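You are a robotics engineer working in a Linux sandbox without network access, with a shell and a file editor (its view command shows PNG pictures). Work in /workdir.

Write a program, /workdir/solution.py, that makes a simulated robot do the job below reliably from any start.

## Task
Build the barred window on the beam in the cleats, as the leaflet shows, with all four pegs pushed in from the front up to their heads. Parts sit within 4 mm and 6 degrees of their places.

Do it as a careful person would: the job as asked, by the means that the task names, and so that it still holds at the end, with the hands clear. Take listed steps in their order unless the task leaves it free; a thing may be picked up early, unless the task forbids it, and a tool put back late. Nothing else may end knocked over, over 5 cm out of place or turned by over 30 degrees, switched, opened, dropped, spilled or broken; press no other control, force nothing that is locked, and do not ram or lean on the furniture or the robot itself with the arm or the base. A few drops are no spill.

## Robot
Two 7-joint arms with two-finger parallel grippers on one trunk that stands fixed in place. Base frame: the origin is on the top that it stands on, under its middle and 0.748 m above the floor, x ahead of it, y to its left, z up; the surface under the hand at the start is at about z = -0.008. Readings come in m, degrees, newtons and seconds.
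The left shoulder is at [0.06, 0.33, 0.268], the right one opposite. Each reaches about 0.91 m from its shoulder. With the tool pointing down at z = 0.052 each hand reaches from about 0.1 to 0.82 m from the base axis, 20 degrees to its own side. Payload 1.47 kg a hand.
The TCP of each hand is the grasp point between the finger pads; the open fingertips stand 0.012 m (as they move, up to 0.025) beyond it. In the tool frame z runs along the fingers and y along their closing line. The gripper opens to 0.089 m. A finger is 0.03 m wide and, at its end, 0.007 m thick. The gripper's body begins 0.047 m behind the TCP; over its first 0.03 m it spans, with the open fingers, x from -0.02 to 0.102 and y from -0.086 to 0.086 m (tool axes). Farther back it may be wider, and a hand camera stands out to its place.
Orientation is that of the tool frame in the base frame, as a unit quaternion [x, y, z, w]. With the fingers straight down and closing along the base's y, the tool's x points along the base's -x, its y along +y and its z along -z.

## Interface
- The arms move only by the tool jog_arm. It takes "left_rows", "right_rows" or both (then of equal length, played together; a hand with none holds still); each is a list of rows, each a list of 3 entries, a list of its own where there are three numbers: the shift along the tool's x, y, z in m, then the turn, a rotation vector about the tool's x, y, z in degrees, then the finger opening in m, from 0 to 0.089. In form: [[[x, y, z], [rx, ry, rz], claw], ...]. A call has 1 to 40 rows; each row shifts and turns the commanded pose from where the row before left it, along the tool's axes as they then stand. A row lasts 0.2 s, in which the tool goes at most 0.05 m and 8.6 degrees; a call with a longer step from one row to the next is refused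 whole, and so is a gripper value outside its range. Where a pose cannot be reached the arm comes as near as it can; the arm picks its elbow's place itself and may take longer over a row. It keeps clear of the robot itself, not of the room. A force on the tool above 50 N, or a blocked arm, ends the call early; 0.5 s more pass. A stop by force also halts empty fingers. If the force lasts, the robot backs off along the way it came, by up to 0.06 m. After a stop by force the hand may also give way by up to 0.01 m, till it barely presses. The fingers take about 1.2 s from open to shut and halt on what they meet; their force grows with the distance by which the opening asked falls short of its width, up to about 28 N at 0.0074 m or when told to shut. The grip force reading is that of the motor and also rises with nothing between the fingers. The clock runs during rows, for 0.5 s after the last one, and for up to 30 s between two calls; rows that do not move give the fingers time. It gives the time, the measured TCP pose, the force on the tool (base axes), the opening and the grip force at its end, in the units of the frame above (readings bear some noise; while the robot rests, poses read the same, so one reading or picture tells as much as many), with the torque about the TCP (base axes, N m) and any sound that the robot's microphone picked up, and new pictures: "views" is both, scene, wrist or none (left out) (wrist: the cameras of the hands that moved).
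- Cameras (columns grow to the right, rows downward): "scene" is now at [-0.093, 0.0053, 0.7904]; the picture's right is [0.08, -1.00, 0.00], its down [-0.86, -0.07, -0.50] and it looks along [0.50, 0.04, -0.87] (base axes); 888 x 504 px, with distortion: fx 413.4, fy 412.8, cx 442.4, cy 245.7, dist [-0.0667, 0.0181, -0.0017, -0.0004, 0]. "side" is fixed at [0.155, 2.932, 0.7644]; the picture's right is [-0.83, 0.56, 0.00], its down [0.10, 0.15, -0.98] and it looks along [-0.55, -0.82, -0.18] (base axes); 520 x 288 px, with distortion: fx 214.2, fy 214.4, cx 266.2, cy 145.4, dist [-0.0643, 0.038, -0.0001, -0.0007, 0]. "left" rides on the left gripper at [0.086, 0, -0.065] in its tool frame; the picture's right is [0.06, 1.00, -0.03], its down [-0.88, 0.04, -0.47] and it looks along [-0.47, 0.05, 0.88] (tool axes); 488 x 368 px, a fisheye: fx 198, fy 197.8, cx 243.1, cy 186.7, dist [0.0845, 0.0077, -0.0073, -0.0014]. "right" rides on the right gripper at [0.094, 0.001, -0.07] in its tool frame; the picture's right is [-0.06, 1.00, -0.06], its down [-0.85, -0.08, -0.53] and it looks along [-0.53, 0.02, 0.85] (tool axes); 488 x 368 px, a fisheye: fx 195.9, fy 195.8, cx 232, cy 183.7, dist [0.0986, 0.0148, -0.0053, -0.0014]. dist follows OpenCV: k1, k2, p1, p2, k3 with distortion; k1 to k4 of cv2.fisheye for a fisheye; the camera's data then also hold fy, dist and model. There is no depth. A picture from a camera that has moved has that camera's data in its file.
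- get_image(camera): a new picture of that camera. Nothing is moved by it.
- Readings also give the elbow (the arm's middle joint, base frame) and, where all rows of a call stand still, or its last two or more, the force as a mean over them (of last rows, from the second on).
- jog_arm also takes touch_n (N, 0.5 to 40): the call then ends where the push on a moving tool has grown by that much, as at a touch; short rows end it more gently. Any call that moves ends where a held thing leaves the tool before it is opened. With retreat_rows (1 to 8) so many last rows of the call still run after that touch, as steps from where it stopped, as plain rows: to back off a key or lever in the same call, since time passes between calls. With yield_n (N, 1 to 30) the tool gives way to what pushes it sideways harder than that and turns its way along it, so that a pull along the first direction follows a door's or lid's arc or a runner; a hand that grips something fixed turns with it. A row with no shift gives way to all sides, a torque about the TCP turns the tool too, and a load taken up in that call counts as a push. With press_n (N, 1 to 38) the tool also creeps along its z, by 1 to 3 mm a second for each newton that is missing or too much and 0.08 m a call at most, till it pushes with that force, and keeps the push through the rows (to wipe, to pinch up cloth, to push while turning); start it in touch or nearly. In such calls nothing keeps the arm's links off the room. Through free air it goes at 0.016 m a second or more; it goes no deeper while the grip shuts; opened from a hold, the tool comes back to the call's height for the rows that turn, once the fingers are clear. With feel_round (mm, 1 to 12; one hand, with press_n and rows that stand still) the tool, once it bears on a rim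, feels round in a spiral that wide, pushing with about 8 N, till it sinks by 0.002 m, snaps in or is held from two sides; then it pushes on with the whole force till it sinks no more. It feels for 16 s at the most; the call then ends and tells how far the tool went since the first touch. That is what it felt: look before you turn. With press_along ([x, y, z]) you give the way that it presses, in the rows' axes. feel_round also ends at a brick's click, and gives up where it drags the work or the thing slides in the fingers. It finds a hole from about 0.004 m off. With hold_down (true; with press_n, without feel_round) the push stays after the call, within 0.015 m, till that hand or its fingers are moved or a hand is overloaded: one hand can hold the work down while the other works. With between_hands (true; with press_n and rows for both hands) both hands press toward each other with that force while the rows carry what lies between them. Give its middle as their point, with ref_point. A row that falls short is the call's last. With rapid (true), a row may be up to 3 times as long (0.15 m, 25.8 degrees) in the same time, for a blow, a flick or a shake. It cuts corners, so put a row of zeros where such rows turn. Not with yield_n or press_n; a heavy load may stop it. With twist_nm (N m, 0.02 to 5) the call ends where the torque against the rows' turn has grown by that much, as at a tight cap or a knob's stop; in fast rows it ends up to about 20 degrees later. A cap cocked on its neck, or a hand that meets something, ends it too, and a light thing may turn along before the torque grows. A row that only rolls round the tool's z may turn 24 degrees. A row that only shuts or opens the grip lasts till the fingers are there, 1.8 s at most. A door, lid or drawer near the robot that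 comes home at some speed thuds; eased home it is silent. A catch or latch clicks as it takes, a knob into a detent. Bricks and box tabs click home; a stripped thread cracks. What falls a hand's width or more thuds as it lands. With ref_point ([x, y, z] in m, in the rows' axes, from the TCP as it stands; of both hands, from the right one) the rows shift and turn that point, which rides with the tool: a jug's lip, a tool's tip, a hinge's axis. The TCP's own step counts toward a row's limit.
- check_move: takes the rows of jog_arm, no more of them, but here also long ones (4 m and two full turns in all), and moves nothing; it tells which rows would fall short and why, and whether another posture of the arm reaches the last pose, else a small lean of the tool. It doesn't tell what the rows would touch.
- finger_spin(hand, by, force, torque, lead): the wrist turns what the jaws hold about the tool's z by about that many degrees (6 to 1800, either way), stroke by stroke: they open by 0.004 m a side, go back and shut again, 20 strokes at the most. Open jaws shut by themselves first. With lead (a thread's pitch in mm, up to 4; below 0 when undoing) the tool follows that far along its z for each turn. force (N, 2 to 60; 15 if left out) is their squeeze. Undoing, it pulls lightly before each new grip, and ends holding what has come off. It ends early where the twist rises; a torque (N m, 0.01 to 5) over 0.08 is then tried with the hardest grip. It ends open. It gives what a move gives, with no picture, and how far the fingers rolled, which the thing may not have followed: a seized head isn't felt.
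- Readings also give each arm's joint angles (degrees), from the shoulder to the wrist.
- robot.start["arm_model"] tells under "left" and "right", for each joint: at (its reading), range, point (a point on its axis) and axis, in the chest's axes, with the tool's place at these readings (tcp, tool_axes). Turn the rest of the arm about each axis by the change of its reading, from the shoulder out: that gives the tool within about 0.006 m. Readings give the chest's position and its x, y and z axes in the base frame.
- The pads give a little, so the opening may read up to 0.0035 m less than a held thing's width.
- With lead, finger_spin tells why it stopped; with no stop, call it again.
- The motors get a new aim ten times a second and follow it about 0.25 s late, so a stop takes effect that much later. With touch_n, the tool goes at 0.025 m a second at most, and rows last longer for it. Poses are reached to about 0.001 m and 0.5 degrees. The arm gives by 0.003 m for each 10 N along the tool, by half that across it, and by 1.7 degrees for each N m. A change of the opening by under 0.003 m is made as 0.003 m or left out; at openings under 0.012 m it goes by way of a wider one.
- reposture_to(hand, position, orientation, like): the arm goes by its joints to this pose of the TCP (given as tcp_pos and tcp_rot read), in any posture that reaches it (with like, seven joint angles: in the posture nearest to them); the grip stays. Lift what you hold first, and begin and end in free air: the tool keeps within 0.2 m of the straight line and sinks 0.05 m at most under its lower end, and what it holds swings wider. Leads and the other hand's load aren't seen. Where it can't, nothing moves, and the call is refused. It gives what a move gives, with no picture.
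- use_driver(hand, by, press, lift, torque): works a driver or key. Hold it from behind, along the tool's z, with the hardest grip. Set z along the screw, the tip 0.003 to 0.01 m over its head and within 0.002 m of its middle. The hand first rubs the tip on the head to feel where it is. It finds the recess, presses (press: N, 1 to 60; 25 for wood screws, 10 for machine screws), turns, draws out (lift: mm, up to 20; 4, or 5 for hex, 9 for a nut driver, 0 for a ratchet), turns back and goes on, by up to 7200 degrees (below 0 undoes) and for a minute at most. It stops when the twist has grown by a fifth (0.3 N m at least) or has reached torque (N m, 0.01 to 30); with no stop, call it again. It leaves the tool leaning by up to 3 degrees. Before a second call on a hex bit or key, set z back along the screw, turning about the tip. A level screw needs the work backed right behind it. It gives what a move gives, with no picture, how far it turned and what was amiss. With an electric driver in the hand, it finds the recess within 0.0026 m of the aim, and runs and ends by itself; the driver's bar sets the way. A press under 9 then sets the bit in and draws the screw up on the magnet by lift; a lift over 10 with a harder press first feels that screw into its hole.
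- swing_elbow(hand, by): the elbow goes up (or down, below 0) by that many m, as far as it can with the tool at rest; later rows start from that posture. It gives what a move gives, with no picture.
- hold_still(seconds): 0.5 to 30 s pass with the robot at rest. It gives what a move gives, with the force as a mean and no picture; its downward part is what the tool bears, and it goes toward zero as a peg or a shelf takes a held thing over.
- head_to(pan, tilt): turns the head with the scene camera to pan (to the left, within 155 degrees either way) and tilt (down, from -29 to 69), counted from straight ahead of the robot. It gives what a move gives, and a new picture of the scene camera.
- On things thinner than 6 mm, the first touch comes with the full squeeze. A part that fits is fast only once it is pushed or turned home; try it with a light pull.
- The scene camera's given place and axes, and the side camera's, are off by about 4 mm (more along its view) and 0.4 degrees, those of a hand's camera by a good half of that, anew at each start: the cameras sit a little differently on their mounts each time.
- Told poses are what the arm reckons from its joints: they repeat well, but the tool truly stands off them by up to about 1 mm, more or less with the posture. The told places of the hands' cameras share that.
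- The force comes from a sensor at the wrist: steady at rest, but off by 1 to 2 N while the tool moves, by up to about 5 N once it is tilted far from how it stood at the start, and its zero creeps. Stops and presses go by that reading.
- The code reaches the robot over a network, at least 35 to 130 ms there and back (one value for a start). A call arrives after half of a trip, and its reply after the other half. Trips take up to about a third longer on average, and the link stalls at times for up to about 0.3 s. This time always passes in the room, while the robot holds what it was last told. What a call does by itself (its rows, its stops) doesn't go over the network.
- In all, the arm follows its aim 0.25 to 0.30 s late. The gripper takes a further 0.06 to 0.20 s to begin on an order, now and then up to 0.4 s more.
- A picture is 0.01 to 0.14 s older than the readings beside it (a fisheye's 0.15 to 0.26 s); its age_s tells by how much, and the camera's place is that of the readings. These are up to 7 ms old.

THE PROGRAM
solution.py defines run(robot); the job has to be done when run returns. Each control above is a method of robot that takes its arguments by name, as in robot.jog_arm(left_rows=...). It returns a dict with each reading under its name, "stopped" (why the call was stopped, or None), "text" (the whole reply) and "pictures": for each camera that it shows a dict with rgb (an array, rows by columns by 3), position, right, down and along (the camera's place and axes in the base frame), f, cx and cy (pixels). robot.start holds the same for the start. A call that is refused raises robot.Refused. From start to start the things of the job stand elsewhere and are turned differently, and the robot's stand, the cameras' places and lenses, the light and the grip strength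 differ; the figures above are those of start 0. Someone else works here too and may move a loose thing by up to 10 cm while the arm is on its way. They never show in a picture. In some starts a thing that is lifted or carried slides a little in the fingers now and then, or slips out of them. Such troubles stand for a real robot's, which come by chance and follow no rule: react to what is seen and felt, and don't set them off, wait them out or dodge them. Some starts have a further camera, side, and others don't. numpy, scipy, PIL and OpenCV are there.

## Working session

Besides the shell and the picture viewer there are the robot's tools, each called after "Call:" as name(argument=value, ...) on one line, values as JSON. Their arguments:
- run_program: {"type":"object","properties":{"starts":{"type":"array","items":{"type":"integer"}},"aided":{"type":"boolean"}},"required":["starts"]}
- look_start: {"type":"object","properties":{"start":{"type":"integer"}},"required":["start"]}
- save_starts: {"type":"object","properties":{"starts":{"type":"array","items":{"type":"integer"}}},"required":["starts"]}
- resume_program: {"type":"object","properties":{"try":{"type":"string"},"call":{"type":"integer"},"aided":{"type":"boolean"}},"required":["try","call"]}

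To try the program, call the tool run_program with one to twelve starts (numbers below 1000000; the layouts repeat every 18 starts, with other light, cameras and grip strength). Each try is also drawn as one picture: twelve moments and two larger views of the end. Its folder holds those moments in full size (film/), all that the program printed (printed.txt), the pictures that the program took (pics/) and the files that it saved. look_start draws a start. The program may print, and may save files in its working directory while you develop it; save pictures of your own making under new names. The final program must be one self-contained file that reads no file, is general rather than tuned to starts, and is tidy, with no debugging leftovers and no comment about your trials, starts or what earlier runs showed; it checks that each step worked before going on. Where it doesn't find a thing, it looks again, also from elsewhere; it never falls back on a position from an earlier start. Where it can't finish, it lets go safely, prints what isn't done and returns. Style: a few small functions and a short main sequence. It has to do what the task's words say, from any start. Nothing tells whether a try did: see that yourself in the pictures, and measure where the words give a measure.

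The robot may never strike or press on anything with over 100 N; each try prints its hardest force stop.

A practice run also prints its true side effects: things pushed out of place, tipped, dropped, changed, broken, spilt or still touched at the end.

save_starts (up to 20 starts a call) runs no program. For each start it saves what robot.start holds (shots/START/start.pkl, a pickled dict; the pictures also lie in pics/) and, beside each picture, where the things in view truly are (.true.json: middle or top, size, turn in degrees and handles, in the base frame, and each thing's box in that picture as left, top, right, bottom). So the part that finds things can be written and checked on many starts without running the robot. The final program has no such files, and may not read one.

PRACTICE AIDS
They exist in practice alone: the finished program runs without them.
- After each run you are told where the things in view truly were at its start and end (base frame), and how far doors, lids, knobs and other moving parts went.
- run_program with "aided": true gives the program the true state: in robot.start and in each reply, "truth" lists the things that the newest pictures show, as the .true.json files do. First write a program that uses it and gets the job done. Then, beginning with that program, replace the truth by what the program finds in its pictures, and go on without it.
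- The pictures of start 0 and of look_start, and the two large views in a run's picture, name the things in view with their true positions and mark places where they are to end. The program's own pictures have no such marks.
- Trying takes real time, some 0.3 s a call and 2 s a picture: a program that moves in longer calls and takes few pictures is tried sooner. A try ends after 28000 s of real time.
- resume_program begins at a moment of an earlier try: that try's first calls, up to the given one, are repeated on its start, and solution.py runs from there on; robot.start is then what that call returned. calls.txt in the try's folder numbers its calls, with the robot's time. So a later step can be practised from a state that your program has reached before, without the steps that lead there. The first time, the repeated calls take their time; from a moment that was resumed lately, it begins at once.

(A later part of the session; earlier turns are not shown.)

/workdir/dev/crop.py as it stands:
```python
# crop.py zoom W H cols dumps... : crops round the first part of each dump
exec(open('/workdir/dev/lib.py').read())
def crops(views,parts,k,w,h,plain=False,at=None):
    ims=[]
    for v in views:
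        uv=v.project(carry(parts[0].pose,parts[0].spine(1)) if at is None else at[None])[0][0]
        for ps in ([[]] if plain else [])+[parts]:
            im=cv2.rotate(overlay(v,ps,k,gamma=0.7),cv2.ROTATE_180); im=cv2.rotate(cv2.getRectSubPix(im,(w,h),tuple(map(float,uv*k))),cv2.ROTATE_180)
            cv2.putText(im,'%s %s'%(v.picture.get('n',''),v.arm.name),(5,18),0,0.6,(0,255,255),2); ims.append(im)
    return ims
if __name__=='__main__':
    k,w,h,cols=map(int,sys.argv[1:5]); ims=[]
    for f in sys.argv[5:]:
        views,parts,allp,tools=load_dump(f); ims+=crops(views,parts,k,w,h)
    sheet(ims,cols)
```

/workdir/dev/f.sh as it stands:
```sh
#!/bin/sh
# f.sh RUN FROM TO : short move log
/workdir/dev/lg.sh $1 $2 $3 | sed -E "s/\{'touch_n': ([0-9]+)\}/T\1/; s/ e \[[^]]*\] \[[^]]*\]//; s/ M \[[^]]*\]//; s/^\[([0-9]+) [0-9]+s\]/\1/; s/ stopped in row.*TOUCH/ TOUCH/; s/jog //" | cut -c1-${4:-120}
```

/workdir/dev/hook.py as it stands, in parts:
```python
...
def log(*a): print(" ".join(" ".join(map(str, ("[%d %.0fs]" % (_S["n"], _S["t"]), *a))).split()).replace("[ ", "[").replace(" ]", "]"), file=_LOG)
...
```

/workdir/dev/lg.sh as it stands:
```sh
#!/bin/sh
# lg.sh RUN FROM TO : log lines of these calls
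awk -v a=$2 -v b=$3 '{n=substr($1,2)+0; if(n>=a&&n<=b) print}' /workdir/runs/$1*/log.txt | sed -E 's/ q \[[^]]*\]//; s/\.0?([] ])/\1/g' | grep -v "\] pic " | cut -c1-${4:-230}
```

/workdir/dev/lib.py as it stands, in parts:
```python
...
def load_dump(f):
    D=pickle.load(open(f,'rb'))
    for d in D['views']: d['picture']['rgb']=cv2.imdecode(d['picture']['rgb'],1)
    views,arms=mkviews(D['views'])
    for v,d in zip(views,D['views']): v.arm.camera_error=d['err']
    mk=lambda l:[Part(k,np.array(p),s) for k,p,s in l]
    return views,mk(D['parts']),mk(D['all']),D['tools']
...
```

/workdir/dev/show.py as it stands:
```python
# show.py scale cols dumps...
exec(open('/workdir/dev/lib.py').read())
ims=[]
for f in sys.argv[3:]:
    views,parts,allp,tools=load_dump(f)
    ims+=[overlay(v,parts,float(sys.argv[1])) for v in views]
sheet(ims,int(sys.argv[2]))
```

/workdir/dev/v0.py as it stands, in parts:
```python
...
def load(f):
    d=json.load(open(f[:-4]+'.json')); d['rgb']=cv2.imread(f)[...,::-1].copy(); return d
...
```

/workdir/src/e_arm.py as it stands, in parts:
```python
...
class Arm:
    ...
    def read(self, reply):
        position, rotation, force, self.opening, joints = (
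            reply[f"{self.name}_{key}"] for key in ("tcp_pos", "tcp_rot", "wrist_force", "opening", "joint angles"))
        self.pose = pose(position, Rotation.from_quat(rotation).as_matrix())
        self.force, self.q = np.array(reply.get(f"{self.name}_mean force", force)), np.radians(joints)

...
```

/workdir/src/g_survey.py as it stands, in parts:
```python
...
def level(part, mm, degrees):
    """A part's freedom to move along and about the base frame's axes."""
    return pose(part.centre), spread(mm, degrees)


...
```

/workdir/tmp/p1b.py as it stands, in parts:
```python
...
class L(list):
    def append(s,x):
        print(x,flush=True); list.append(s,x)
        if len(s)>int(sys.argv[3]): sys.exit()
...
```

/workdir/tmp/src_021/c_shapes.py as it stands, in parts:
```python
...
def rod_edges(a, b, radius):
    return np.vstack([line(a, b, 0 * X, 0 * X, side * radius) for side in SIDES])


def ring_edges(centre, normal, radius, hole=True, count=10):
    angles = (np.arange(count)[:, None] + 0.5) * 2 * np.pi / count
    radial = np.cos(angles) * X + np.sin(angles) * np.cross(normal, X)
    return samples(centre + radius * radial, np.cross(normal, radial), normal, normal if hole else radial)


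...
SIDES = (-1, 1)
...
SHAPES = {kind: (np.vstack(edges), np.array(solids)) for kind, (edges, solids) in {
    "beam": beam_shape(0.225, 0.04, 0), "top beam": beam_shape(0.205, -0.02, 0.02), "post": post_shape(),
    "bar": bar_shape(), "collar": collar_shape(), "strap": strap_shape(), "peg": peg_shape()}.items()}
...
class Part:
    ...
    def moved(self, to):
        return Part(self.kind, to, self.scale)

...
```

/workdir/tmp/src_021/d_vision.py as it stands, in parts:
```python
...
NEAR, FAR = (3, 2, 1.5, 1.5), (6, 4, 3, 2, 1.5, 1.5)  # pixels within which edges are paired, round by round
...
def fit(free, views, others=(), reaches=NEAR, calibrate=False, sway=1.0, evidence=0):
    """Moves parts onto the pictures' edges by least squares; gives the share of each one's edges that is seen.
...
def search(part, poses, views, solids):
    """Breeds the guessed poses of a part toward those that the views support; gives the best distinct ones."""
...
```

View /workdir/tmp/m.png

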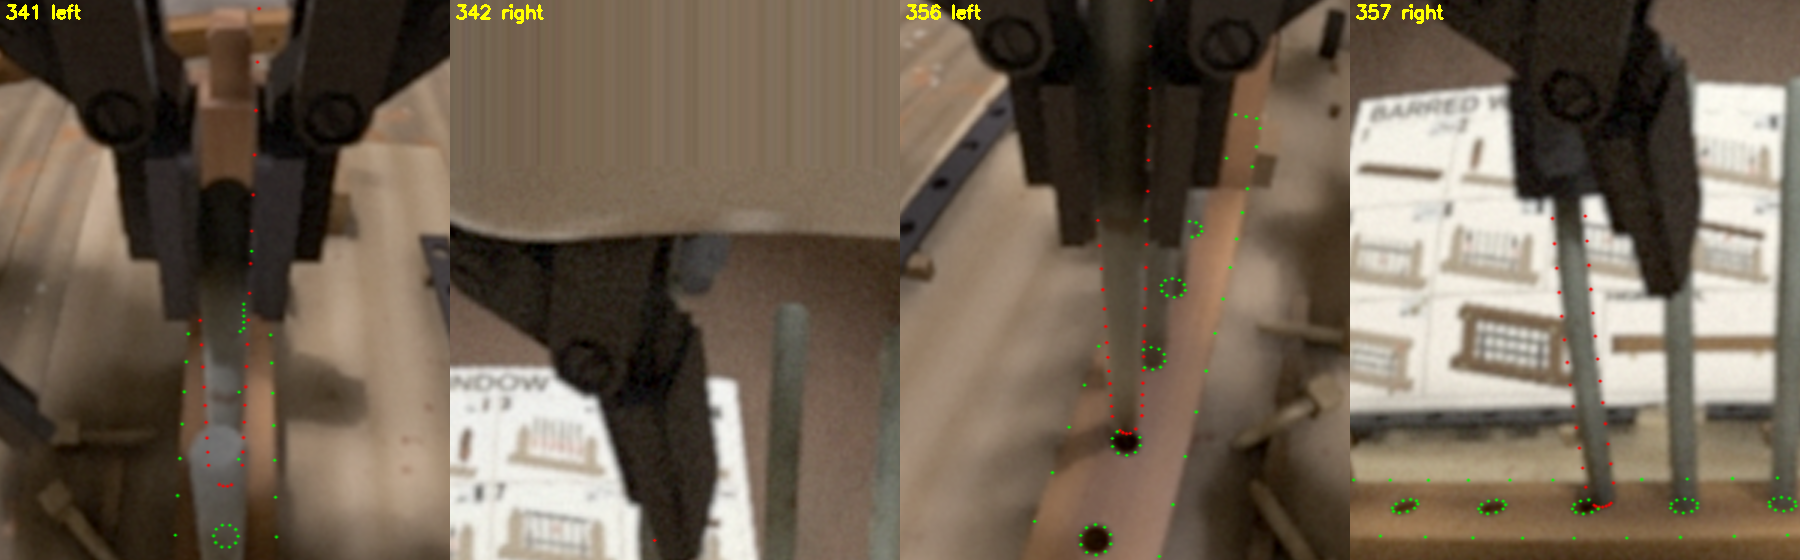

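```bash
cd /workdir && cat tmp/r3.py; cat dev/lib.py | head -60; python dev/show.py 2 2 runs/027_start49/v_0342.pkl runs/027_start55/v_0582.pkl
```

```text
exec(open('/workdir/dev/replay.py').read())
def resight(run,n,step,state=None,hold=None):
    site=site_at(run,n,state); views,parts,allp,tools=load_dump(glob.glob('runs/%s*/v_%04d.pkl'%(run,n))[0])
    site.beam,site.loose,site.built=allp[0],[],allp[1:]
    for a in site.arms: a.pose=tools[a.name][0]
    arm=[a for a in site.arms if tools[a.name][1] is not None][0]; arm.hold=tools[arm.name][1] if hold is None else hold; arm.load=parts[0]; h0=arm.hold
    site.view=lambda a:[v for v in views if v.arm.name==a.name][0]
    place=place_of(site,STEPS[step]); seat=sight_in(site,arm,place); return h0,arm.hold,(inverse(place.seat)@seat)[:3,3]
def note(site, views, parts, arm, load, trials, supports, drift): print('%.2f'%trials,end=' ')
if __name__=='__main__':
  for ns,step in (((648,),15),((710,),15),((810,813,816),15),((825,828,831),15),((891,894,897),16),((997,),17)):
    h=None
    for n in ns:
        h,h1,d=resight('019',n,step,'runs/019_start31/state_0936.pkl',h); D=inverse(h)@h1
        print(n,(D[:3,3]*1000).round(1),np.degrees(rotvec(D)).round(1),(d*1000).round(1))
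import glob,pickle,time,types,sys,os
exec(compile(''.join(open(f).read() for f in sorted(glob.glob('/workdir/src/*.py'))),'SRC','exec'))
sys.path.insert(0,'/workdir/dev')
import truth as TR
np.set_printoptions(precision=4,suppress=True,linewidth=200)
def mkviews(dumps,arms=None):
    arms=arms or {n:types.SimpleNamespace(name=n,camera_error=np.zeros(6)) for n in ('left','right')}
    return [View(d['picture'],arms[d['arm']],d['hands']) for d in dumps],arms
def load_survey(d):
    D=pickle.load(open(d+'/survey.pkl','rb')); far,arms=mkviews(D['views']); close,_=mkviews(D['close'],arms)
    beam=Part('beam',*D['beam'])
    fit([(beam,beam.pose,spread(8,(0,0,2)))],far,reaches=(5,4,3,2),calibrate=True)
    sup=fit([(beam,beam.pose,spread(8,(0,0,2)))],far+close,reaches=(6,4,3,2,1.5,1.5),calibrate=True)
    return far,close,arms,beam,sup[0]
COL={'beam':(0,255,0),'top beam':(0,255,255),'post':(255,255,0),'bar':(0,0,255),'collar':(255,0,255),'strap':(255,128,0),'peg':(0,0,255)}
def overlay(v,parts,k=2,boxes=(),gamma=0.8,label=''):
    im=cv2.resize((255*(v.picture['rgb'][...,::-1]/255.)**gamma).astype(np.uint8),None,fx=k,fy=k,interpolation=cv2.INTER_CUBIC)
    cores=np.vstack([p.cores() for p in parts]) if parts else NO_BOXES
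    for p in parts:
        pts=v.match(p,v.eye,cores,1.5)[0]
        for u in v.project(pts)[0]: cv2.circle(im,tuple(np.rint(((u+0.5)*k-0.5)*8).astype(int)),8,COL[p.kind],-1,cv2.LINE_AA,3)
    for b in boxes:
        e=block_edges(np.eye(4))[:,:3]; uv,ins=v.project(carry(b,e))
        for u in uv[ins]: im[int((u[1]+.5)*k),int((u[0]+.5)*k)]=(255,255,255)
    im=cv2.rotate(im,cv2.ROTATE_180); cv2.putText(im,'%s %s %s'%(v.picture.get('n',''),v.arm.name,label),(5,18),0,0.6,(0,255,255),2); return im
def sheet(ims,cols,out='/workdir/tmp/m.png'):
    ims=list(ims)
    while len(ims)%cols: ims.append(ims[0]*0)
    cv2.imwrite(out,np.vstack([np.hstack(ims[i:i+cols]) for i in range(0,len(ims),cols)]))
def load_dump(f):
    D=pickle.load(open(f,'rb'))
    for d in D['views']: d['picture']['rgb']=cv2.imdecode(d['picture']['rgb'],1)
    views,arms=mkviews(D['views'])
    for v,d in zip(views,D['views']): v.arm.camera_error=d['err']
    mk=lambda l:[Part(k,np.array(p),s) for k,p,s in l]
    return views,mk(D['parts']),mk(D['all']),D['tools']
log=note=dump=logplan=lambda *a,**k:None
```

View /workdir/tmp/m.png

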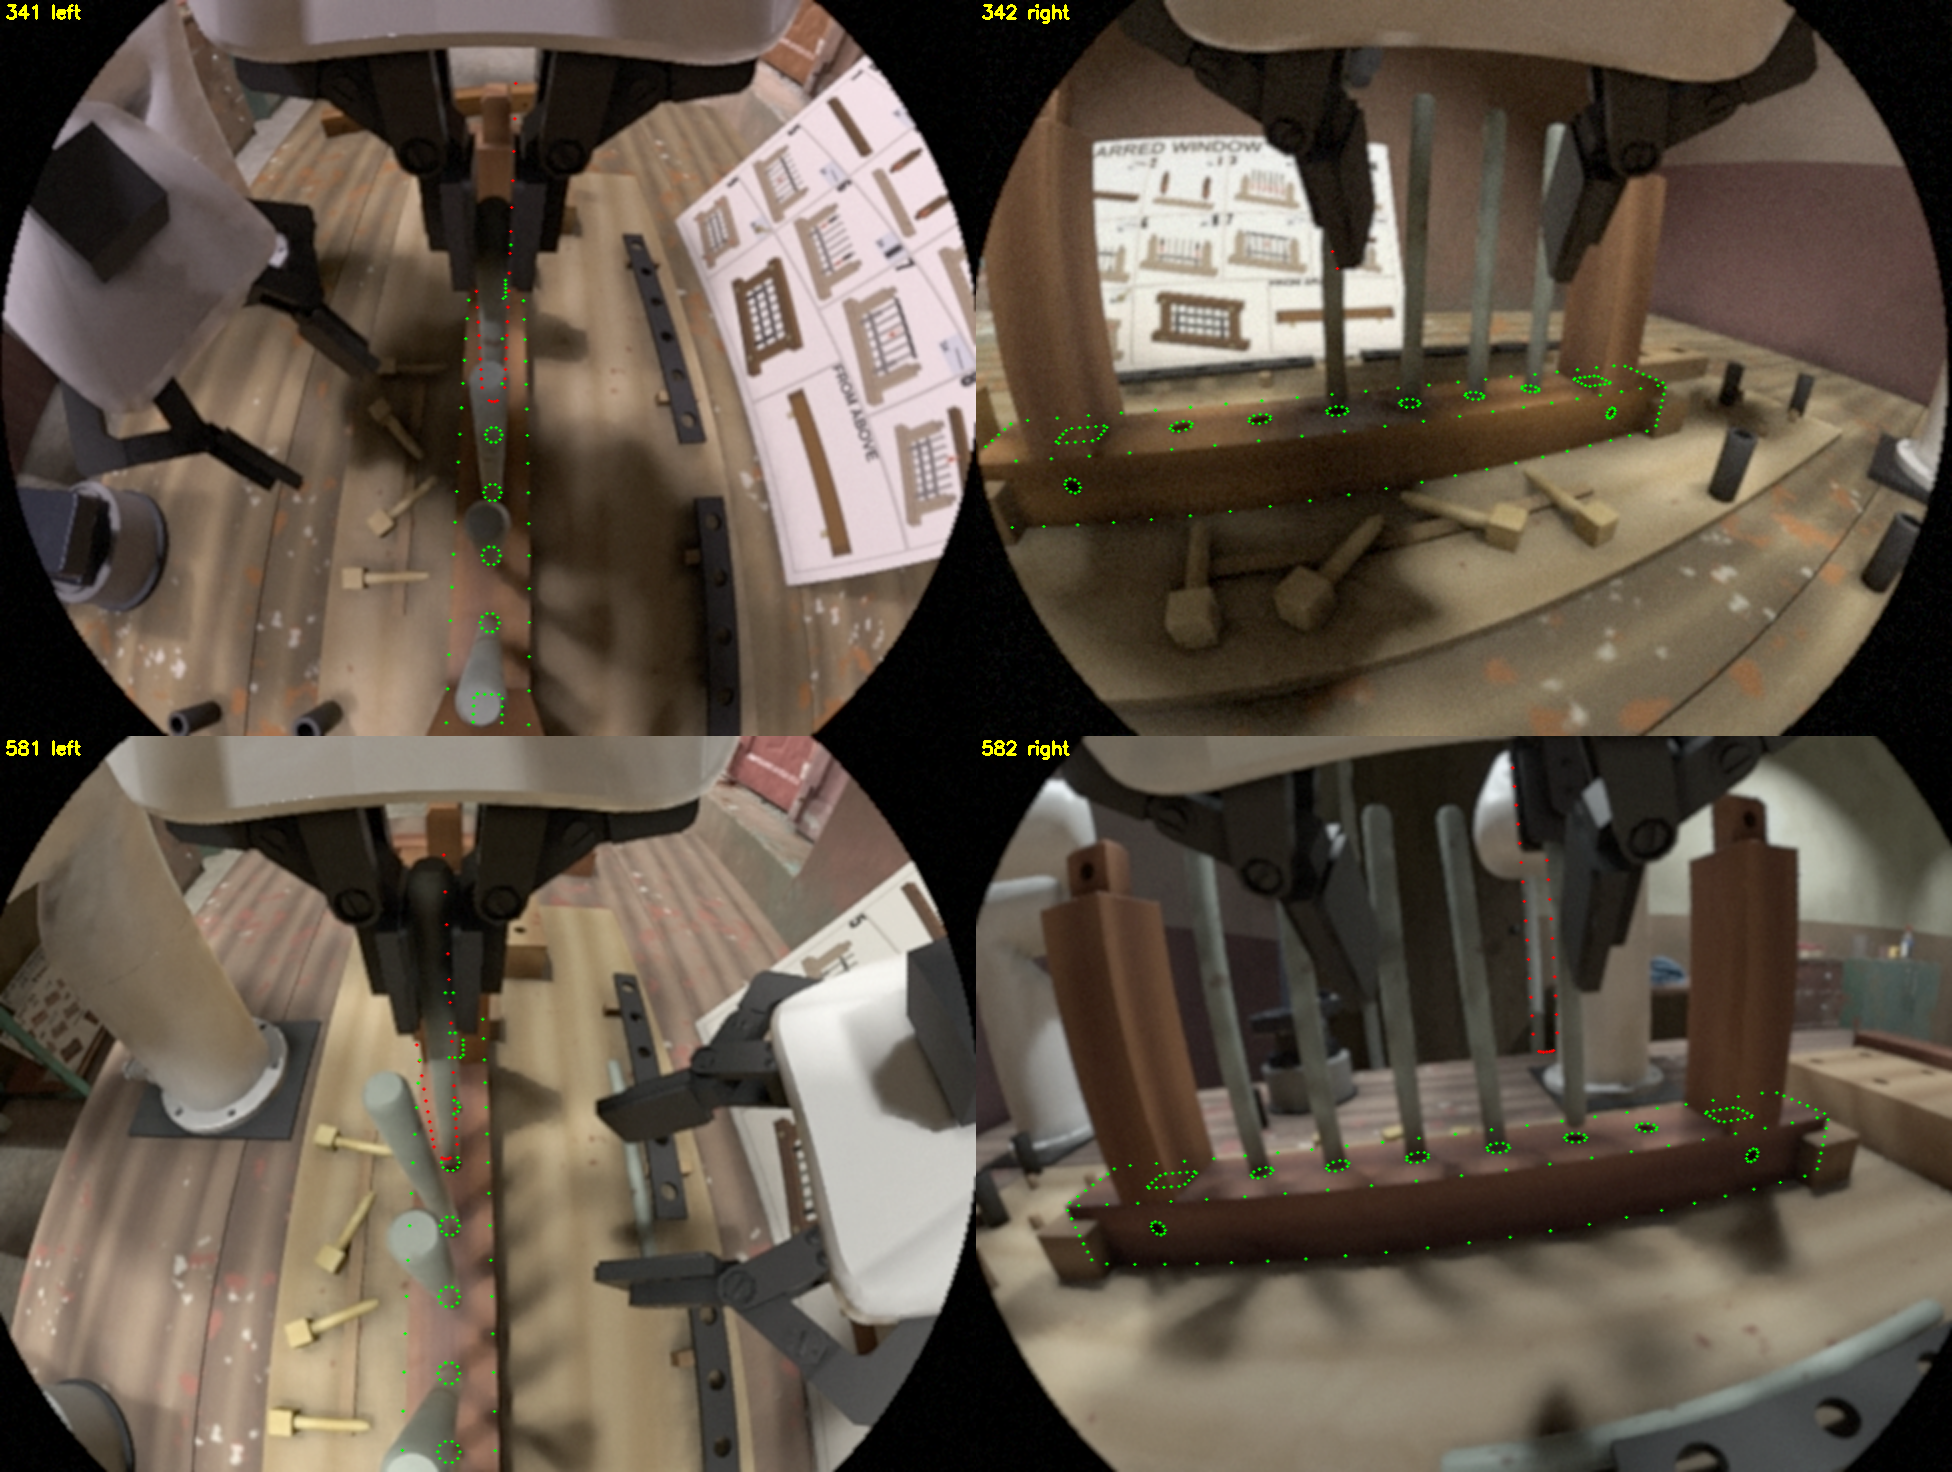

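```bash
cd /workdir && dev/lg.sh 027_start49 276 309 | grep -E "^\[(276|281|284|285|294|295|304|307|308) " | grep jog | cut -c1-140; echo; dev/f.sh 027_start49 690 750 | grep -v "goto\|right" | cut -c1-110; echo; grep -E "^\[(19[4-8]|51[6-9]|520) " runs/027_start55/log.txt | grep -v goto | sed -E 's/ e \[.* w / w/; s/ q \[[^]]*\]//' | cut -c1-220
```

```text
[276 444s] jog left 9 p [21 0.4 227.1] t0 e [0.1 0.4 -0.4] [-0 -0 0.1] F [0 -0.1 -1] M [0.01 0.02 -0] w 10.9
[281 454s] jog left 3 p [18.9 0.1 202.9] t0 e [-0.9 -0.1 -0.4] [0 0.2 0.1] F [0.2 0 -1.1] M [-0 0.04 -0] w 10.9
[284 456s] jog left 3 p [20 1.1 203.2] t1 e [0.1 0.3 -0.2] [0.1 0.1 0.2] F [-0.1 -0 -1.1] M [-0.01 -0.02 0.01] w 10.9
[285 458s] jog left 15 {'touch_n': 4} p [20.4 1.5 195.3] t1 e [0.5 0.7 20.6] [0.2 0 0.2] F [0.3 -0.3 0.6] M [-0.03 0.04 -0] w 10.9 stopped i
[294 465s] jog left 1 {'touch_n': 40} p [21.2 -0.5 195.1] t1 e [-0.3 -0 -0] [0.2 0 0.2] F [0.1 0.2 0.6] M [0.06 0.01 0] w 10.9
[295 466s] jog left 2 p [19.7 0.8 202.9] t1 e [-0.2 0 -0.5] [0.1 0.1 0.2] F [0.1 -0.2 -1.4] M [0.03 0.02 -0.01] w 10.9
[304 483s] jog left 3 p [19.9 -1.2 203.1] t1 e [-0.3 -0.2 -0.1] [0.2 -0 0] F [-0.1 0.1 -1.2] M [-0.01 -0 -0] w 10.9
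[307 485s] jog left 3 p [18.9 -1.5 202.8] t1 e [-0.8 -0.6 -0.1] [0.1 -0.1 0] F [0 -0.1 -1.1] M [0.02 0 0] w 10.9
[308 489s] jog left 15 {'touch_n': 4} p [19.8 -0.9 174.7] t1 e [0.2 0 0.6] [0.2 -0.1 0] F [0.2 1.1 -1.2] M [0.08 -0.02 0] w 10.9

690 left 1 p [200.9 -203.5 102.7] t7 F [0.2 0.9 -0.5] w 31.6
691 left 16 T6 p [200.3 -203.7 42.9] t7 F [0.3 0.4 -0.2] w 31.6
692 left 1 p [200.4 -203.6 43.1] t7 F [0.4 0.6 -0.2] w 17.6
693 left 6 p [199.9 -203.6 103.6] t7 F [0.2 0.5 -0.7] w 17.6
695 left 16 p [100.8 -0.6 283.6] t0 F [0.3 0.5 -0.7] w 17.6
699 sight collar 0.56 [] dhold [-3 -1 -0.6] [-0.3 5.7 0] drift [[1.1 -0.3 -0.4]]
703 left 7 p [99.1 2.4 282.8] t6 F [0.5 0.7 -0.8] w 17.6
707 sight collar 0.56 [] dhold [-1.1 0.1 0.6] [-0 4.2 0] drift [[0.8 -0 -0.3]]
708 left 3 p [98.7 2.3 258.4] t10 F [0.2 0.5 -0.4] w 17.6
710 sight collar 0.65 [] dhold [-7.9 0.7 6.9] [0.4 0 -0.2] drift [[0.4 -0.3 -0.3]]
711 left 3 p [90.5 6.3 264] t10 F [0.4 0.6 -0.8] w 17.6
713 sight collar 0.63 [] dhold [3 -0.1 -3] [0 -1 0] drift [[0.4 -0.1 -0.6]]
714 left 3 p [93 4.6 261.4] t9 F [0.4 0.6 -0.7] w 17.6
715 left 36 T4 p [93.6 5.3 249.7] t9 F [0.5 0.7 0.3] w 17.6 TOUCH
716 left 1 T40 p [93.7 5.5 249.7] t9 F [0.3 0.6 4.7] w 17.6
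717 left 1 T40 p [93.8 5.6 249.7] t9 F [0.2 0.7 5.8] w 17.6
718 left 1 T40 p [93.8 5.5 249.7] t9 F [0.1 0.7 5.9] w 17.6
719 left 1 T40 p [95.9 6.2 249.7] t9 F [-0.1 0.8 7.1] w 17.6
720 left 1 T40 p [95 3.9 249.7] t9 F [0.2 0.6 7.4] w 17.6
721 left 1 T40 p [93.8 5.3 249.4] t9 F [0.2 0.6 7.3] w 17.6
722 left 1 T40 p [95.8 6.2 249.9] t9 F [0.1 0.5 7] w 17.6
723 left 1 T40 p [94.7 4 249.6] t9 F [0.3 0.6 7.5] w 17.6
724 left 2 T40 p [94.6 3.7 249.6] t9 F [0.5 1 0.3] w 17.6
724 out 157.4 of 161 goal 98 8
725 left 2 p [93.4 4.2 261] t9 F [0.4 0.7 -0.7] w 17.6
729 left 3 p [93.7 4.4 378.3] t9 F [0.4 0.3 -1.1] w 17.6
730 rep left 0 p [92.5 2.4 379.8] t9 F [0.4 0.7 -0.6] w 17.6
732 left 5 p [92.8 2.8 286] t9 F [0.6 0.7 -0.4] w 17.6
736 sight collar 0.58 [] dhold [7.1 -0.9 -4.3] [-0.9 -3.7 0.2] drift [[0.3 -0.3 -0.3]]
737 left 3 p [99.7 2 257.7] t5 F [0.5 0.5 -0.7] w 17.6
739 sight collar 0.65 [] dhold [-0.4 -0.1 -0.4] [-0.5 0.8 0.1] drift [[0.4 -0.3 -0.5]]
740 left 3 p [99.5 2.3 257.7] t6 F [0.6 0.9 -0.6] w 17.6
741 left 40 T4 p [98.8 4.9 156.5] t6 F [0.4 0.8 -0.4] w 17.6
742 left 1 T40 p [98 6.6 157.6] t6 F [1 -0.2 -0.6] w 17.6
742 out 69.5 of 161 goal 69 9
743 left 1 p [97.9 7 157.6] t6 F [0.3 0.7 -0.2] w 25.5
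744 left 10 p [96 8.5 230.6] t6 F [0.3 0.8 -0.4] w 26.0
746 left 18 p [66.6 66 175.3] t40 F [0.5 0.9 0.2] w 25.5
750 SEEN collar 0.64 [-0.2 -0.8 -0.4] [-0.7 -0.2 0]
750 SAVED 10

[194 316s] jog left 1 p [-303.2 0. 255.] t0 w24.8
[195 322s] jog left 23 {'touch_n': 6} p [-304. 0.1 165.9] t0 w24.8
[196 323s] jog left 1 p [-303.8 -0.1 165.6] t0 w11.6
[197 325s] jog left 8 p [-303.5 0.2 239.7] t0 w0.0 stopped in row 7 (left hand): the held thing left the tool; the commanded pose is now the measured one
[197 325s] TROUBLE the arm was stopped on its way
[198 326s] jog left 1 p [-303.6 0.1 239.5] t0 w0.0
[516 820s] jog left 23 {'touch_n': 6} p [-370.5 62.4 165.5] t0 w24.4
[517 822s] jog left 1 p [-370.5 62.4 165.5] t0 w11.2
[518 824s] jog left 8 p [-370.7 62.3 255.2] t0 w11.2
[520 827s] jog left 13 p [-109.5 32.8 258.7] t0 w0.0 stopped in row 9 (left hand): the held thing left the tool; the commanded pose is now the measured one ['heard: thud']
[520 827s] TROUBLE the arm was stopped on its way
```

```bash
cd /workdir && cd runs/027_start49; python ../../dev/crop.py 3 330 400 6 v_0699.pkl v_0707.pkl v_0710.pkl v_0713.pkl v_0736.pkl c_0750.pkl
```

```text
(no output)
```

View /workdir/tmp/m.png

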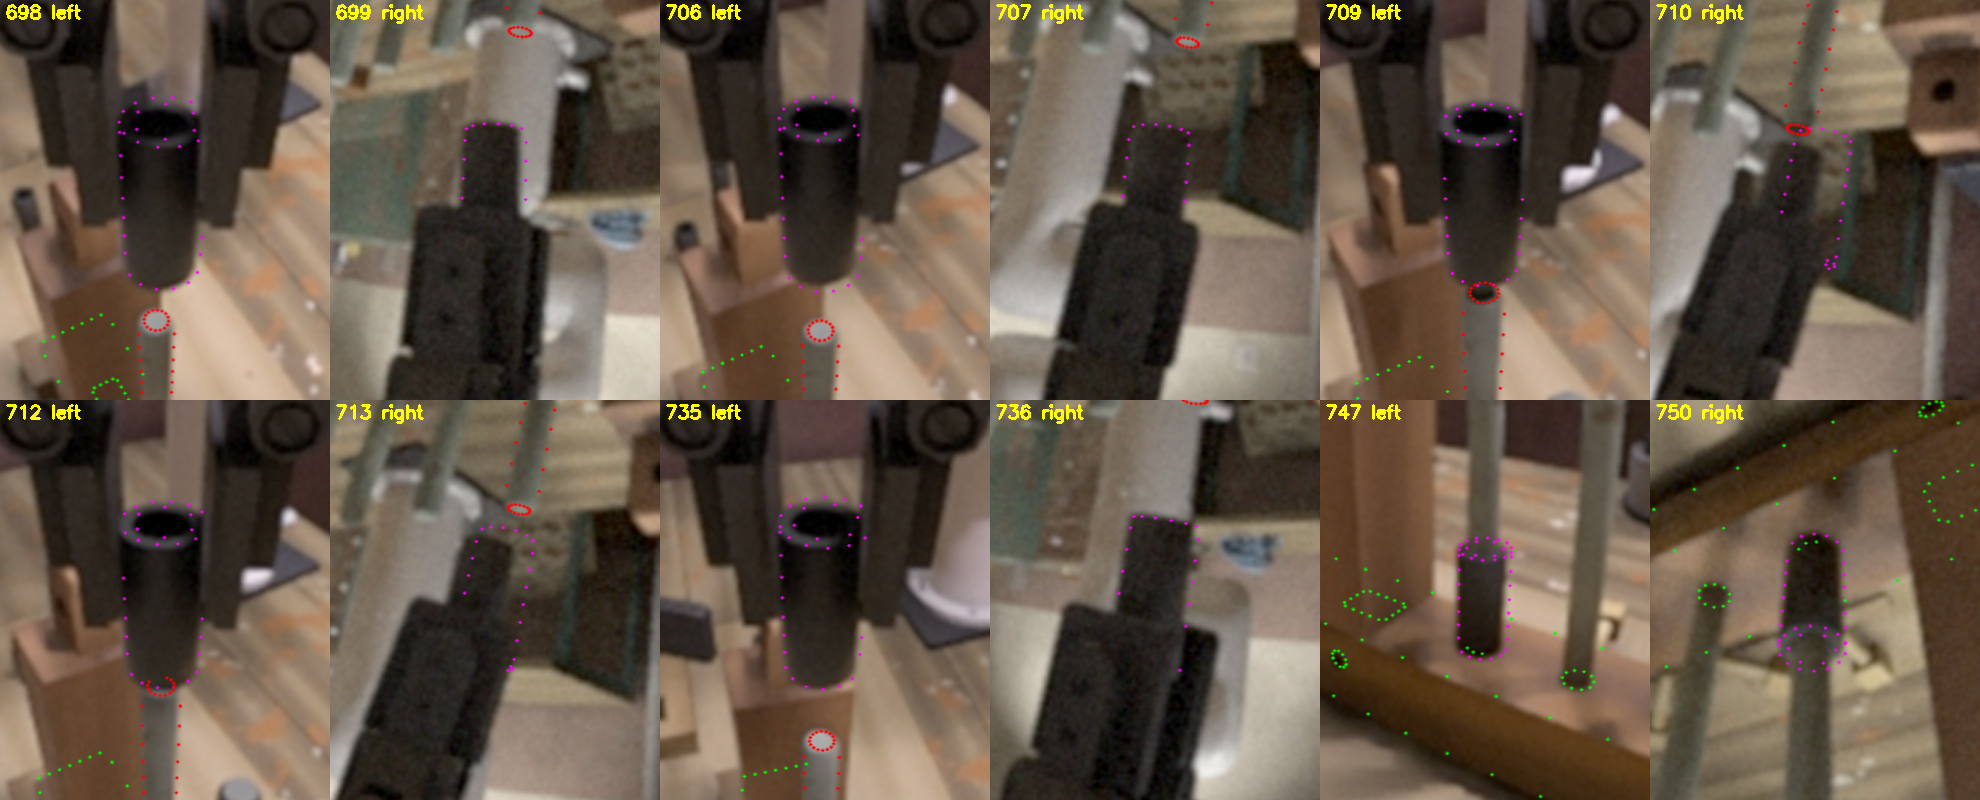

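```bash
cd /workdir && cat > tmp/w1.py <<'EOF'
import glob,re,pickle,collections,numpy as np
for d in sorted(glob.glob('runs/021_*')+glob.glob('runs/027_*')):
    st=sorted(glob.glob(d+'/state_*'))
    if not st: continue
    S=pickle.load(open(st[0],'rb')); sc=S['beam'][0][2]
    W=collections.defaultdict(list); P=collections.defaultdict(list); kind=None; lastw=None
    for l in open(d+'/log.txt'):
        m=re.search(r'PLAN (top beam|\w+) (\w+)',l)
        if m: kind,arm=m.groups(); first=True
        m=re.search(r'jog (\w+) .* w ([\d.]+)',l)
        if m and kind and m.group(1)==arm: lastw=float(m.group(2))
        m=re.search(r'sight (top beam|\w+) ([\d.]+)',l)
        if m:
            if first: W[kind].append(lastw/sc)
            first=False; P[kind].append(float(m.group(2)))
    print(d[5:],'%.3f'%sc,' '.join('%s %s (%.2f)'%(k[:3],np.round(sorted(W[k]),1).tolist() if k=='collar' else round(np.median(W[k]),1),np.median(P[k])) for k in W), [(np.array(e[:3])*1000).round(1).tolist() for e in S['err']])
EOF
python tmp/w1.py; python - <<'EOF'
import json,glob
for s in (13,31,1,2):
    f=glob.glob('/workdir/shots/%d/pics/*scene.true.json'%s)[0]; T=json.load(open(f)); T=T if isinstance(T,list) else T.get('things',T)
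    seen={}
    for t in T:
        if 'size' in t: seen.setdefault(t['name'],t['size'])
    print(s,{k:v for k,v in seen.items() if any(w in k for w in('collar','bar','beam','peg'))})
EOF
```

```text
021_start36 0.927 pos 50.2 (0.81) bar 11.5 (0.74) [[0.2, -0.2, -2.4], [0.6, 2.2, 0.1]]
021_start37 0.962 pos 49.9 (0.85) [[-2.1, 0.5, -1.9], [1.8, -0.7, -1.8]]
021_start38 0.925 pos 50.1 (0.79) bar 11.6 (0.70) [[1.1, -0.3, -1.2], [1.6, 0.5, -3.6]]
021_start39 0.959 pos 43.0 (0.82) bar 11.7 (0.78) col [18.5, 18.5, 18.5, 18.5] (0.67) str 24.8 (0.85) top 50.2 (0.91) peg 16.1 (0.72) [[1.9, 2.9, -5.5], [1.9, 2.4, 2.9]]
021_start40 0.937 pos 49.8 (0.87) bar 12.1 (0.78) col [18.9, 19.6, 19.6, 20.2] (0.69) str 24.8 (0.86) top 49.8 (0.92) [[-1.3, 0.4, -3.5], [1.8, 2.6, 0.7]]
021_start41 0.955 pos 43.0 (0.81) bar 11.8 (0.71) col [19.3, 20.0] (0.59) [[-0.2, 1.9, -3.0], [1.9, 0.5, 4.7]]
021_start42 0.975 pos 50.1 (0.84) [[-0.2, 2.2, 3.6], [0.8, 1.5, 4.5]]
021_start43 0.970 pos 49.8 (0.79) bar 12.0 (0.73) [[-0.7, 0.8, -1.5], [1.0, 0.6, 1.3]]
021_start44 0.986 pos 42.9 (0.78) bar 11.9 (0.77) col [18.8, 19.4, 19.4, 19.4] (0.69) str 24.8 (0.89) top 50.0 (0.88) [[0.5, -0.9, -4.0], [0.8, 1.0, -0.3]]
021_start45 0.998 pos 50.1 (0.88) bar 11.8 (0.79) col [18.3, 20.0, 20.0, 20.0] (0.69) str 24.9 (0.91) top 49.7 (0.94) peg 16.0 (0.71) [[0.7, -2.3, 0.8], [0.8, 0.5, 0.4]]
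021_start46 0.989 pos 49.8 (0.70) [[-0.5, -1.4, -0.6], [1.5, -2.1, 1.1]]
021_start47 0.994 pos 35.9 (0.85) [[2.0, -1.3, -1.4], [2.0, -1.9, -3.7]]
027_start49 0.944 pos 50.1 (0.78) bar 11.9 (0.73) col [18.6, 19.9] (0.64) str 24.9 (0.83) [[0.1, -2.4, 3.7], [-0.9, 1.9, -5.3]]
027_start55 0.962 pos 49.9 (0.80) bar 11.6 (0.69) [[-2.8, 0.9, -2.6], [-1.1, 0.7, -2.4]]
13 {'grey window bar': [0.011, 0.011, 0.182], 'black bar collar': [0.019, 0.019, 0.042], 'teak top beam': [0.388, 0.047, 0.038], 'bamboo peg': [0.015, 0.061, 0.015]}
31 {'grey window bar': [0.011, 0.011, 0.182], 'black bar collar': [0.019, 0.019, 0.042], 'teak top beam': [0.388, 0.047, 0.038], 'bamboo peg': [0.015, 0.061, 0.015]}
1 {'grey window bar': [0.012, 0.012, 0.185], 'black bar collar': [0.019, 0.019, 0.042], 'teak top beam': [0.394, 0.048, 0.038], 'bamboo peg': [0.015, 0.062, 0.015]}
2 {'grey window bar': [0.011, 0.011, 0.178], 'black bar collar': [0.019, 0.019, 0.041], 'teak top beam': [0.379, 0.046, 0.037], 'bamboo peg': [0.015, 0.059, 0.015]}
```

```bash
cd /workdir && dev/lg.sh 027_start49 765 833 | grep -v "goto\|jog left\|rep left" | sed -E "s/\{'touch_n': ([0-9]+)\}/T\1/; s/ e \[[^]]*\]//; s/^\[([0-9]+) [0-9]+s\]/\1/; s/ stopped in row.*TOUCH/ TOUCH/; s/jog right//" | cut -c1-150 | awk 'NR<12 || NR%3==0 || NR>44'
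```

```text
765  6 p [144 159.2 329.3] t2 [-0.1 -0.4 0.2] F [0.3 0.3 -2] M [-0.04 0.04 0.03] w 23.5
766 rep right 0 p [0.7 1.5 328.8] t0 [-0.1 0.1 -0.2] F [0.5 0.5 -1.6] M [-0.08 0.08 0.03] w 23.5
768  4 p [0 0.5 255.1] t0 [-0.1 0.1 -0.2] F [0.4 0.2 -1.1] M [-0.04 0.08 0.03] w 23.5
775 sight strap 0.86 [] dhold [0.9 -0.5 -0.5] [-1.3 0.2 -0] drift [[-0.8 0.2 -0.7] [-0.2 -0 -0.1] [-0.6 -0 -0.2] [-0.3 0.5 -0.1] [1.7 -1.5 -0.3] [-1.1
776  3 p [0.9 0.4 230.4] t1 [0.2 0.2 -0.2] F [0.5 0.5 -1.2] M [-0.06 0.04 0.03] w 23.5
778 sight strap 0.89 [] dhold [-0.1 0.1 0.5] [0.1 0.1 0.1] drift [[-0.1 -0.7 -0.1] [0.2 -0.4 0.1] [0.3 -0.6 0] [0.5 -0.3 -0.1] [0.7 -0.3 -0.2] [-0.7 -
779  3 p [0.8 0.4 230.5] t1 [0.1 0.3 -0.3] F [0.4 0.4 -1.4] M [-0.06 0.04 0.03] w 23.5
780  39 T4 p [0.7 0.2 221.5] t1 [0.1 0.3 -0.3] F [0.3 0.5 -1] M [-0.06 0.09 0.01] w 23.5 TOUCH
781  1 T40 p [0.5 0.3 221.3] t1 [-0.1 0.5 0.2] F [0.4 0.7 3.5] M [-0.07 0.34 0.01] w 23.5
782  1 T40 p [-0 0.3 220] t1 [-0 0.7 0.2] F [0.9 0.8 4.5] M [-0.12 0.44 0.03] w 23.5
783  1 T40 p [-0 1 219.3] t1 [-0.1 0.8 0.2] F [0.6 0.5 5.1] M [-0.13 0.41 0.04] w 23.5
784  1 T40 p [0.6 0.8 218.4] t1 [-0 0.7 0.2] F [0.6 0.6 5.2] M [-0.1 0.4 0.04] w 23.5
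787  1 T40 p [0.7 0.5 213.8] t1 [-0.1 0.5 0.2] F [0.5 0.4 4.2] M [-0.06 0.31 0.03] w 23.5
790  1 T40 p [0.8 0.2 209.2] t1 [-0.1 0.5 0.2] F [0.4 0.6 4.3] M [-0.11 0.32 0.03] w 23.5
793  1 T40 p [1.4 0.7 206.6] t1 [-0 0.4 0.2] F [1 0.1 5.5] M [-0.1 0.3 0.05] w 23.5
796  1 T40 p [3.6 0.2 204.7] t1 [-0.1 0.5 0.2] F [0.4 0.3 4.4] M [-0.1 0.29 0.03] w 23.5
799  1 T40 p [4.2 0.2 204] t1 [-0.1 0.5 0.2] F [0.5 0.5 6.1] M [-0.13 0.26 0.04] w 23.5
802  1 T40 p [7 0.5 201.6] t1 [-0.1 0.3 0.2] F [1.7 -0.1 6.7] M [-0.11 0.24 0.04] w 23.5
805  1 T40 p [7.4 0 201.1] t1 [-0 0.3 0.2] F [1.9 0.4 7.2] M [-0.05 0.22 0.03] w 23.5
808  1 T40 p [8.6 -0 200] t1 [-0 0.4 0.2] F [0.4 0.3 8.2] M [-0.1 0.18 0.04] w 23.5
811  1 T40 p [9.1 -0.6 199.9] t1 [0.1 0.5 0.2] F [0.5 1 6.4] M [-0.07 0.28 0.02] w 23.5
814  1 T40 p [9.5 -0.7 199.3] t1 [-0 0.4 0.2] F [1.2 1.1 8.7] M [-0.06 0.15 0.05] w 23.5
816  5 p [2.4 -1.2 229] t2 [-0.1 -0.6 0.2] F [2.1 0.6 -3.4] M [-0.08 -0.15 0.03] w 23.5
823  3 p [2.4 -0.5 329] t1 [-0.2 -0.2 0.2] F [0.4 0.1 -2] M [-0.02 0.05 0.03] w 23.5
824 rep right 0 p [1 0.4 329.7] t1 [-0.2 -0.1 0.3] F [0.5 0.7 -2.1] M [-0.1 0.06 0.04] w 23.5
826  4 p [0.9 0.3 254.3] t1 [-0.2 -0.2 0.2] F [0.5 0.6 -1.4] M [-0.08 0.08 0.04] w 23.5
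833 sight strap 0.69 [] dhold [-6.9 0.2 -0.2] [1.5 17.9 -0.2] drift [[-1.2 -2.6 -0.7] [-0.5 0 -0.3] [-2.4 0.3 -0.7] [5 1.5 -0.2] [0.1 -2.1 0.2] [-1.6 
```

```bash
cd /workdir && grep -h "sight strap" runs/027_start49/log.txt | head -2 | sed 's/.*drift//'; grep -h "sight strap" runs/021_*/log.txt | sed 's/.*drift//; s/ [-0-9.]*\]/]/g' | head -12; cat > tmp/c1.py <<'EOF'
exec(open('/workdir/dev/lib.py').read())
def get(kind,tags='vct',n=40):
    fs=sorted(sum((glob.glob('/workdir/runs/02[17]_*/%s_*.pkl'%t) for t in tags),[])); out=[]
    np.random.default_rng(1).shuffle(fs)
    for f in fs:
        D=pickle.load(open(f,'rb'))
        if D['parts'] and D['parts'][0][0]==kind: out.append(load_dump(f))
        if len(out)==n: break
    return out
def ev(kind,edges,data):
    SHAPES[kind]=(np.vstack(edges),SHAPES[kind][1]); r=[]
    for views,parts,allp,tools in data:
        p=parts[0].moved(parts[0].pose); r.append(fit([(p,*level(p,2,2))],views,[o for o in allp if np.linalg.norm(o.centre-p.centre)>0.01],FAR,sway=2.5)[0])
    return round(np.mean(r),3)
def col(R,r,h,Re=None):
    return [rod_edges(-h*Z,h*Z,R)]+[ring_edges(k*h*Z,k*Z,Re or R,hole=False,count=14) for k in SIDES]+[ring_edges(k*h*Z,k*Z,r,count=6) for k in SIDES]
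def bar(R,e,h):
    return [rod_edges(0*Z,k*.092*Z,R) for k in SIDES]+[ring_edges(k*h*Z,k*Z,e,hole=False,count=16) for k in SIDES]
if __name__=='__main__':
  d=get('collar')
  print('R',[(R,ev('collar',col(R/1e3,.007,.022),d)) for R in (8.75,9,9.25,9.5,9.75,10)])
  print('r',[(r,ev('collar',col(.00925,r/1e3,.022),d)) for r in (6,6.3,6.6,7,7.4)])
  print('h',[(h,ev('collar',col(.00925,.0066,h/1e3),d)) for h in (21.5,21.75,22,22.25,22.5)])
  d=get('bar')
  print('bar R',[(R,ev('bar',bar(R/1e3,.004,.096),d)) for R in (5.6,5.8,6,6.2)])
  print('bar e',[(e,ev('bar',bar(.006,e/1e3,.096),d)) for e in (3,3.5,4,4.5,5,5.5)])
EOF
OMP_NUM_THREADS=1 python tmp/c1.py | sed 's/np.float64//g'
```

```text
 [[-0.8 0.2 -0.7] [-0.2 -0. -0.1] [-0.6 -0. -0.2] [-0.3 0.5 -0.1] [1.7 -1.5 -0.3] [-1.1 0.3 0.6]]
 [[-0.1 -0.7 -0.1] [0.2 -0.4 0.1] [0.3 -0.6 0.] [0.5 -0.3 -0.1] [0.7 -0.3 -0.2] [-0.7 -0.9 0.3]]
 [[-0.4 -1.5] [-0.3 -1.1] [0.2 0.1] [1.4 4.1] [0.4 -1.4] [0.5 -0.4]]
 [[0. -1.1] [-0.1 -1.] [0.2 0.] [-0. -0.8] [0.4 -0.6] [0.7 -0.7]]
 [[0.1 -0.6] [-0.3 0.1] [0.1 -0.9] [-0. -0.2] [0.3 -1.] [2.8 0.8]]
 [[0.1 -0.5] [0. -0.3] [0. -0.5] [-0.5 0.2] [0.5 -2.2] [3. -0.4]]
 [[0.9 1.] [0.2 0.7] [-0.5 0.8] [0.4 0.4] [-0.1 0.9] [0.5 0.6]]
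 [[0.7 1.7] [0.3 -1.9] [-0.9 -2.3] [0.2 -0.2] [0.3 1.8] [0.4 1.2]]
 [[0.1 0.1] [-0.4 -0.7] [-0.6 -1.] [0.2 2.] [-0. -0.8] [0.2 -0.]]
 [[0.1 -0.2] [0.3 -0.2] [-0.5 -1.1] [-0.5 -0.3] [-0.1 -0.4] [-0.2 -0.4]]
 [[-0.1 0.8] [0.3 0.6] [0.1 0.5] [0.6 0.6] [0.7 0.9] [0.1 1.3]]
 [[0.4 -0.4] [0.1 -0.6] [-0.3 -0.4] [0. -0.4] [-0.2 -0.2] [-0.2 0.3]]
 [[0.1 2.] [-1.3 -1.9] [-0.3 0.7] [0.2 0.7] [-0.1 0.7] [0.2 0.7]]
 [[-0. 0.4] [-0.3 -0.] [-0.6 -0.3] [-0.2 -0.1] [-0.9 -0.3] [-1.1 0.2]]
R [(8.75, (0.6)), (9, (0.637)), (9.25, (0.704)), (9.5, (0.756)), (9.75, (0.761)), (10, (0.739))]
r [(6, (0.731)), (6.3, (0.739)), (6.6, (0.732)), (7, (0.704)), (7.4, (0.674))]
h [(21.5, (0.747)), (21.75, (0.742)), (22, (0.732)), (22.25, (0.722)), (22.5, (0.707))]
bar R [(5.6, (0.727)), (5.8, (0.749)), (6, (0.756)), (6.2, (0.739))]
bar e [(3, (0.701)), (3.5, (0.717)), (4, (0.756)), (4.5, (0.762)), (5, (0.724)), (5.5, (0.704))]
```

```bash
cd /workdir && python dev/crop.py 3 900 560 2 runs/027_start49/v_0778.pkl
```

```text
(no output)
```

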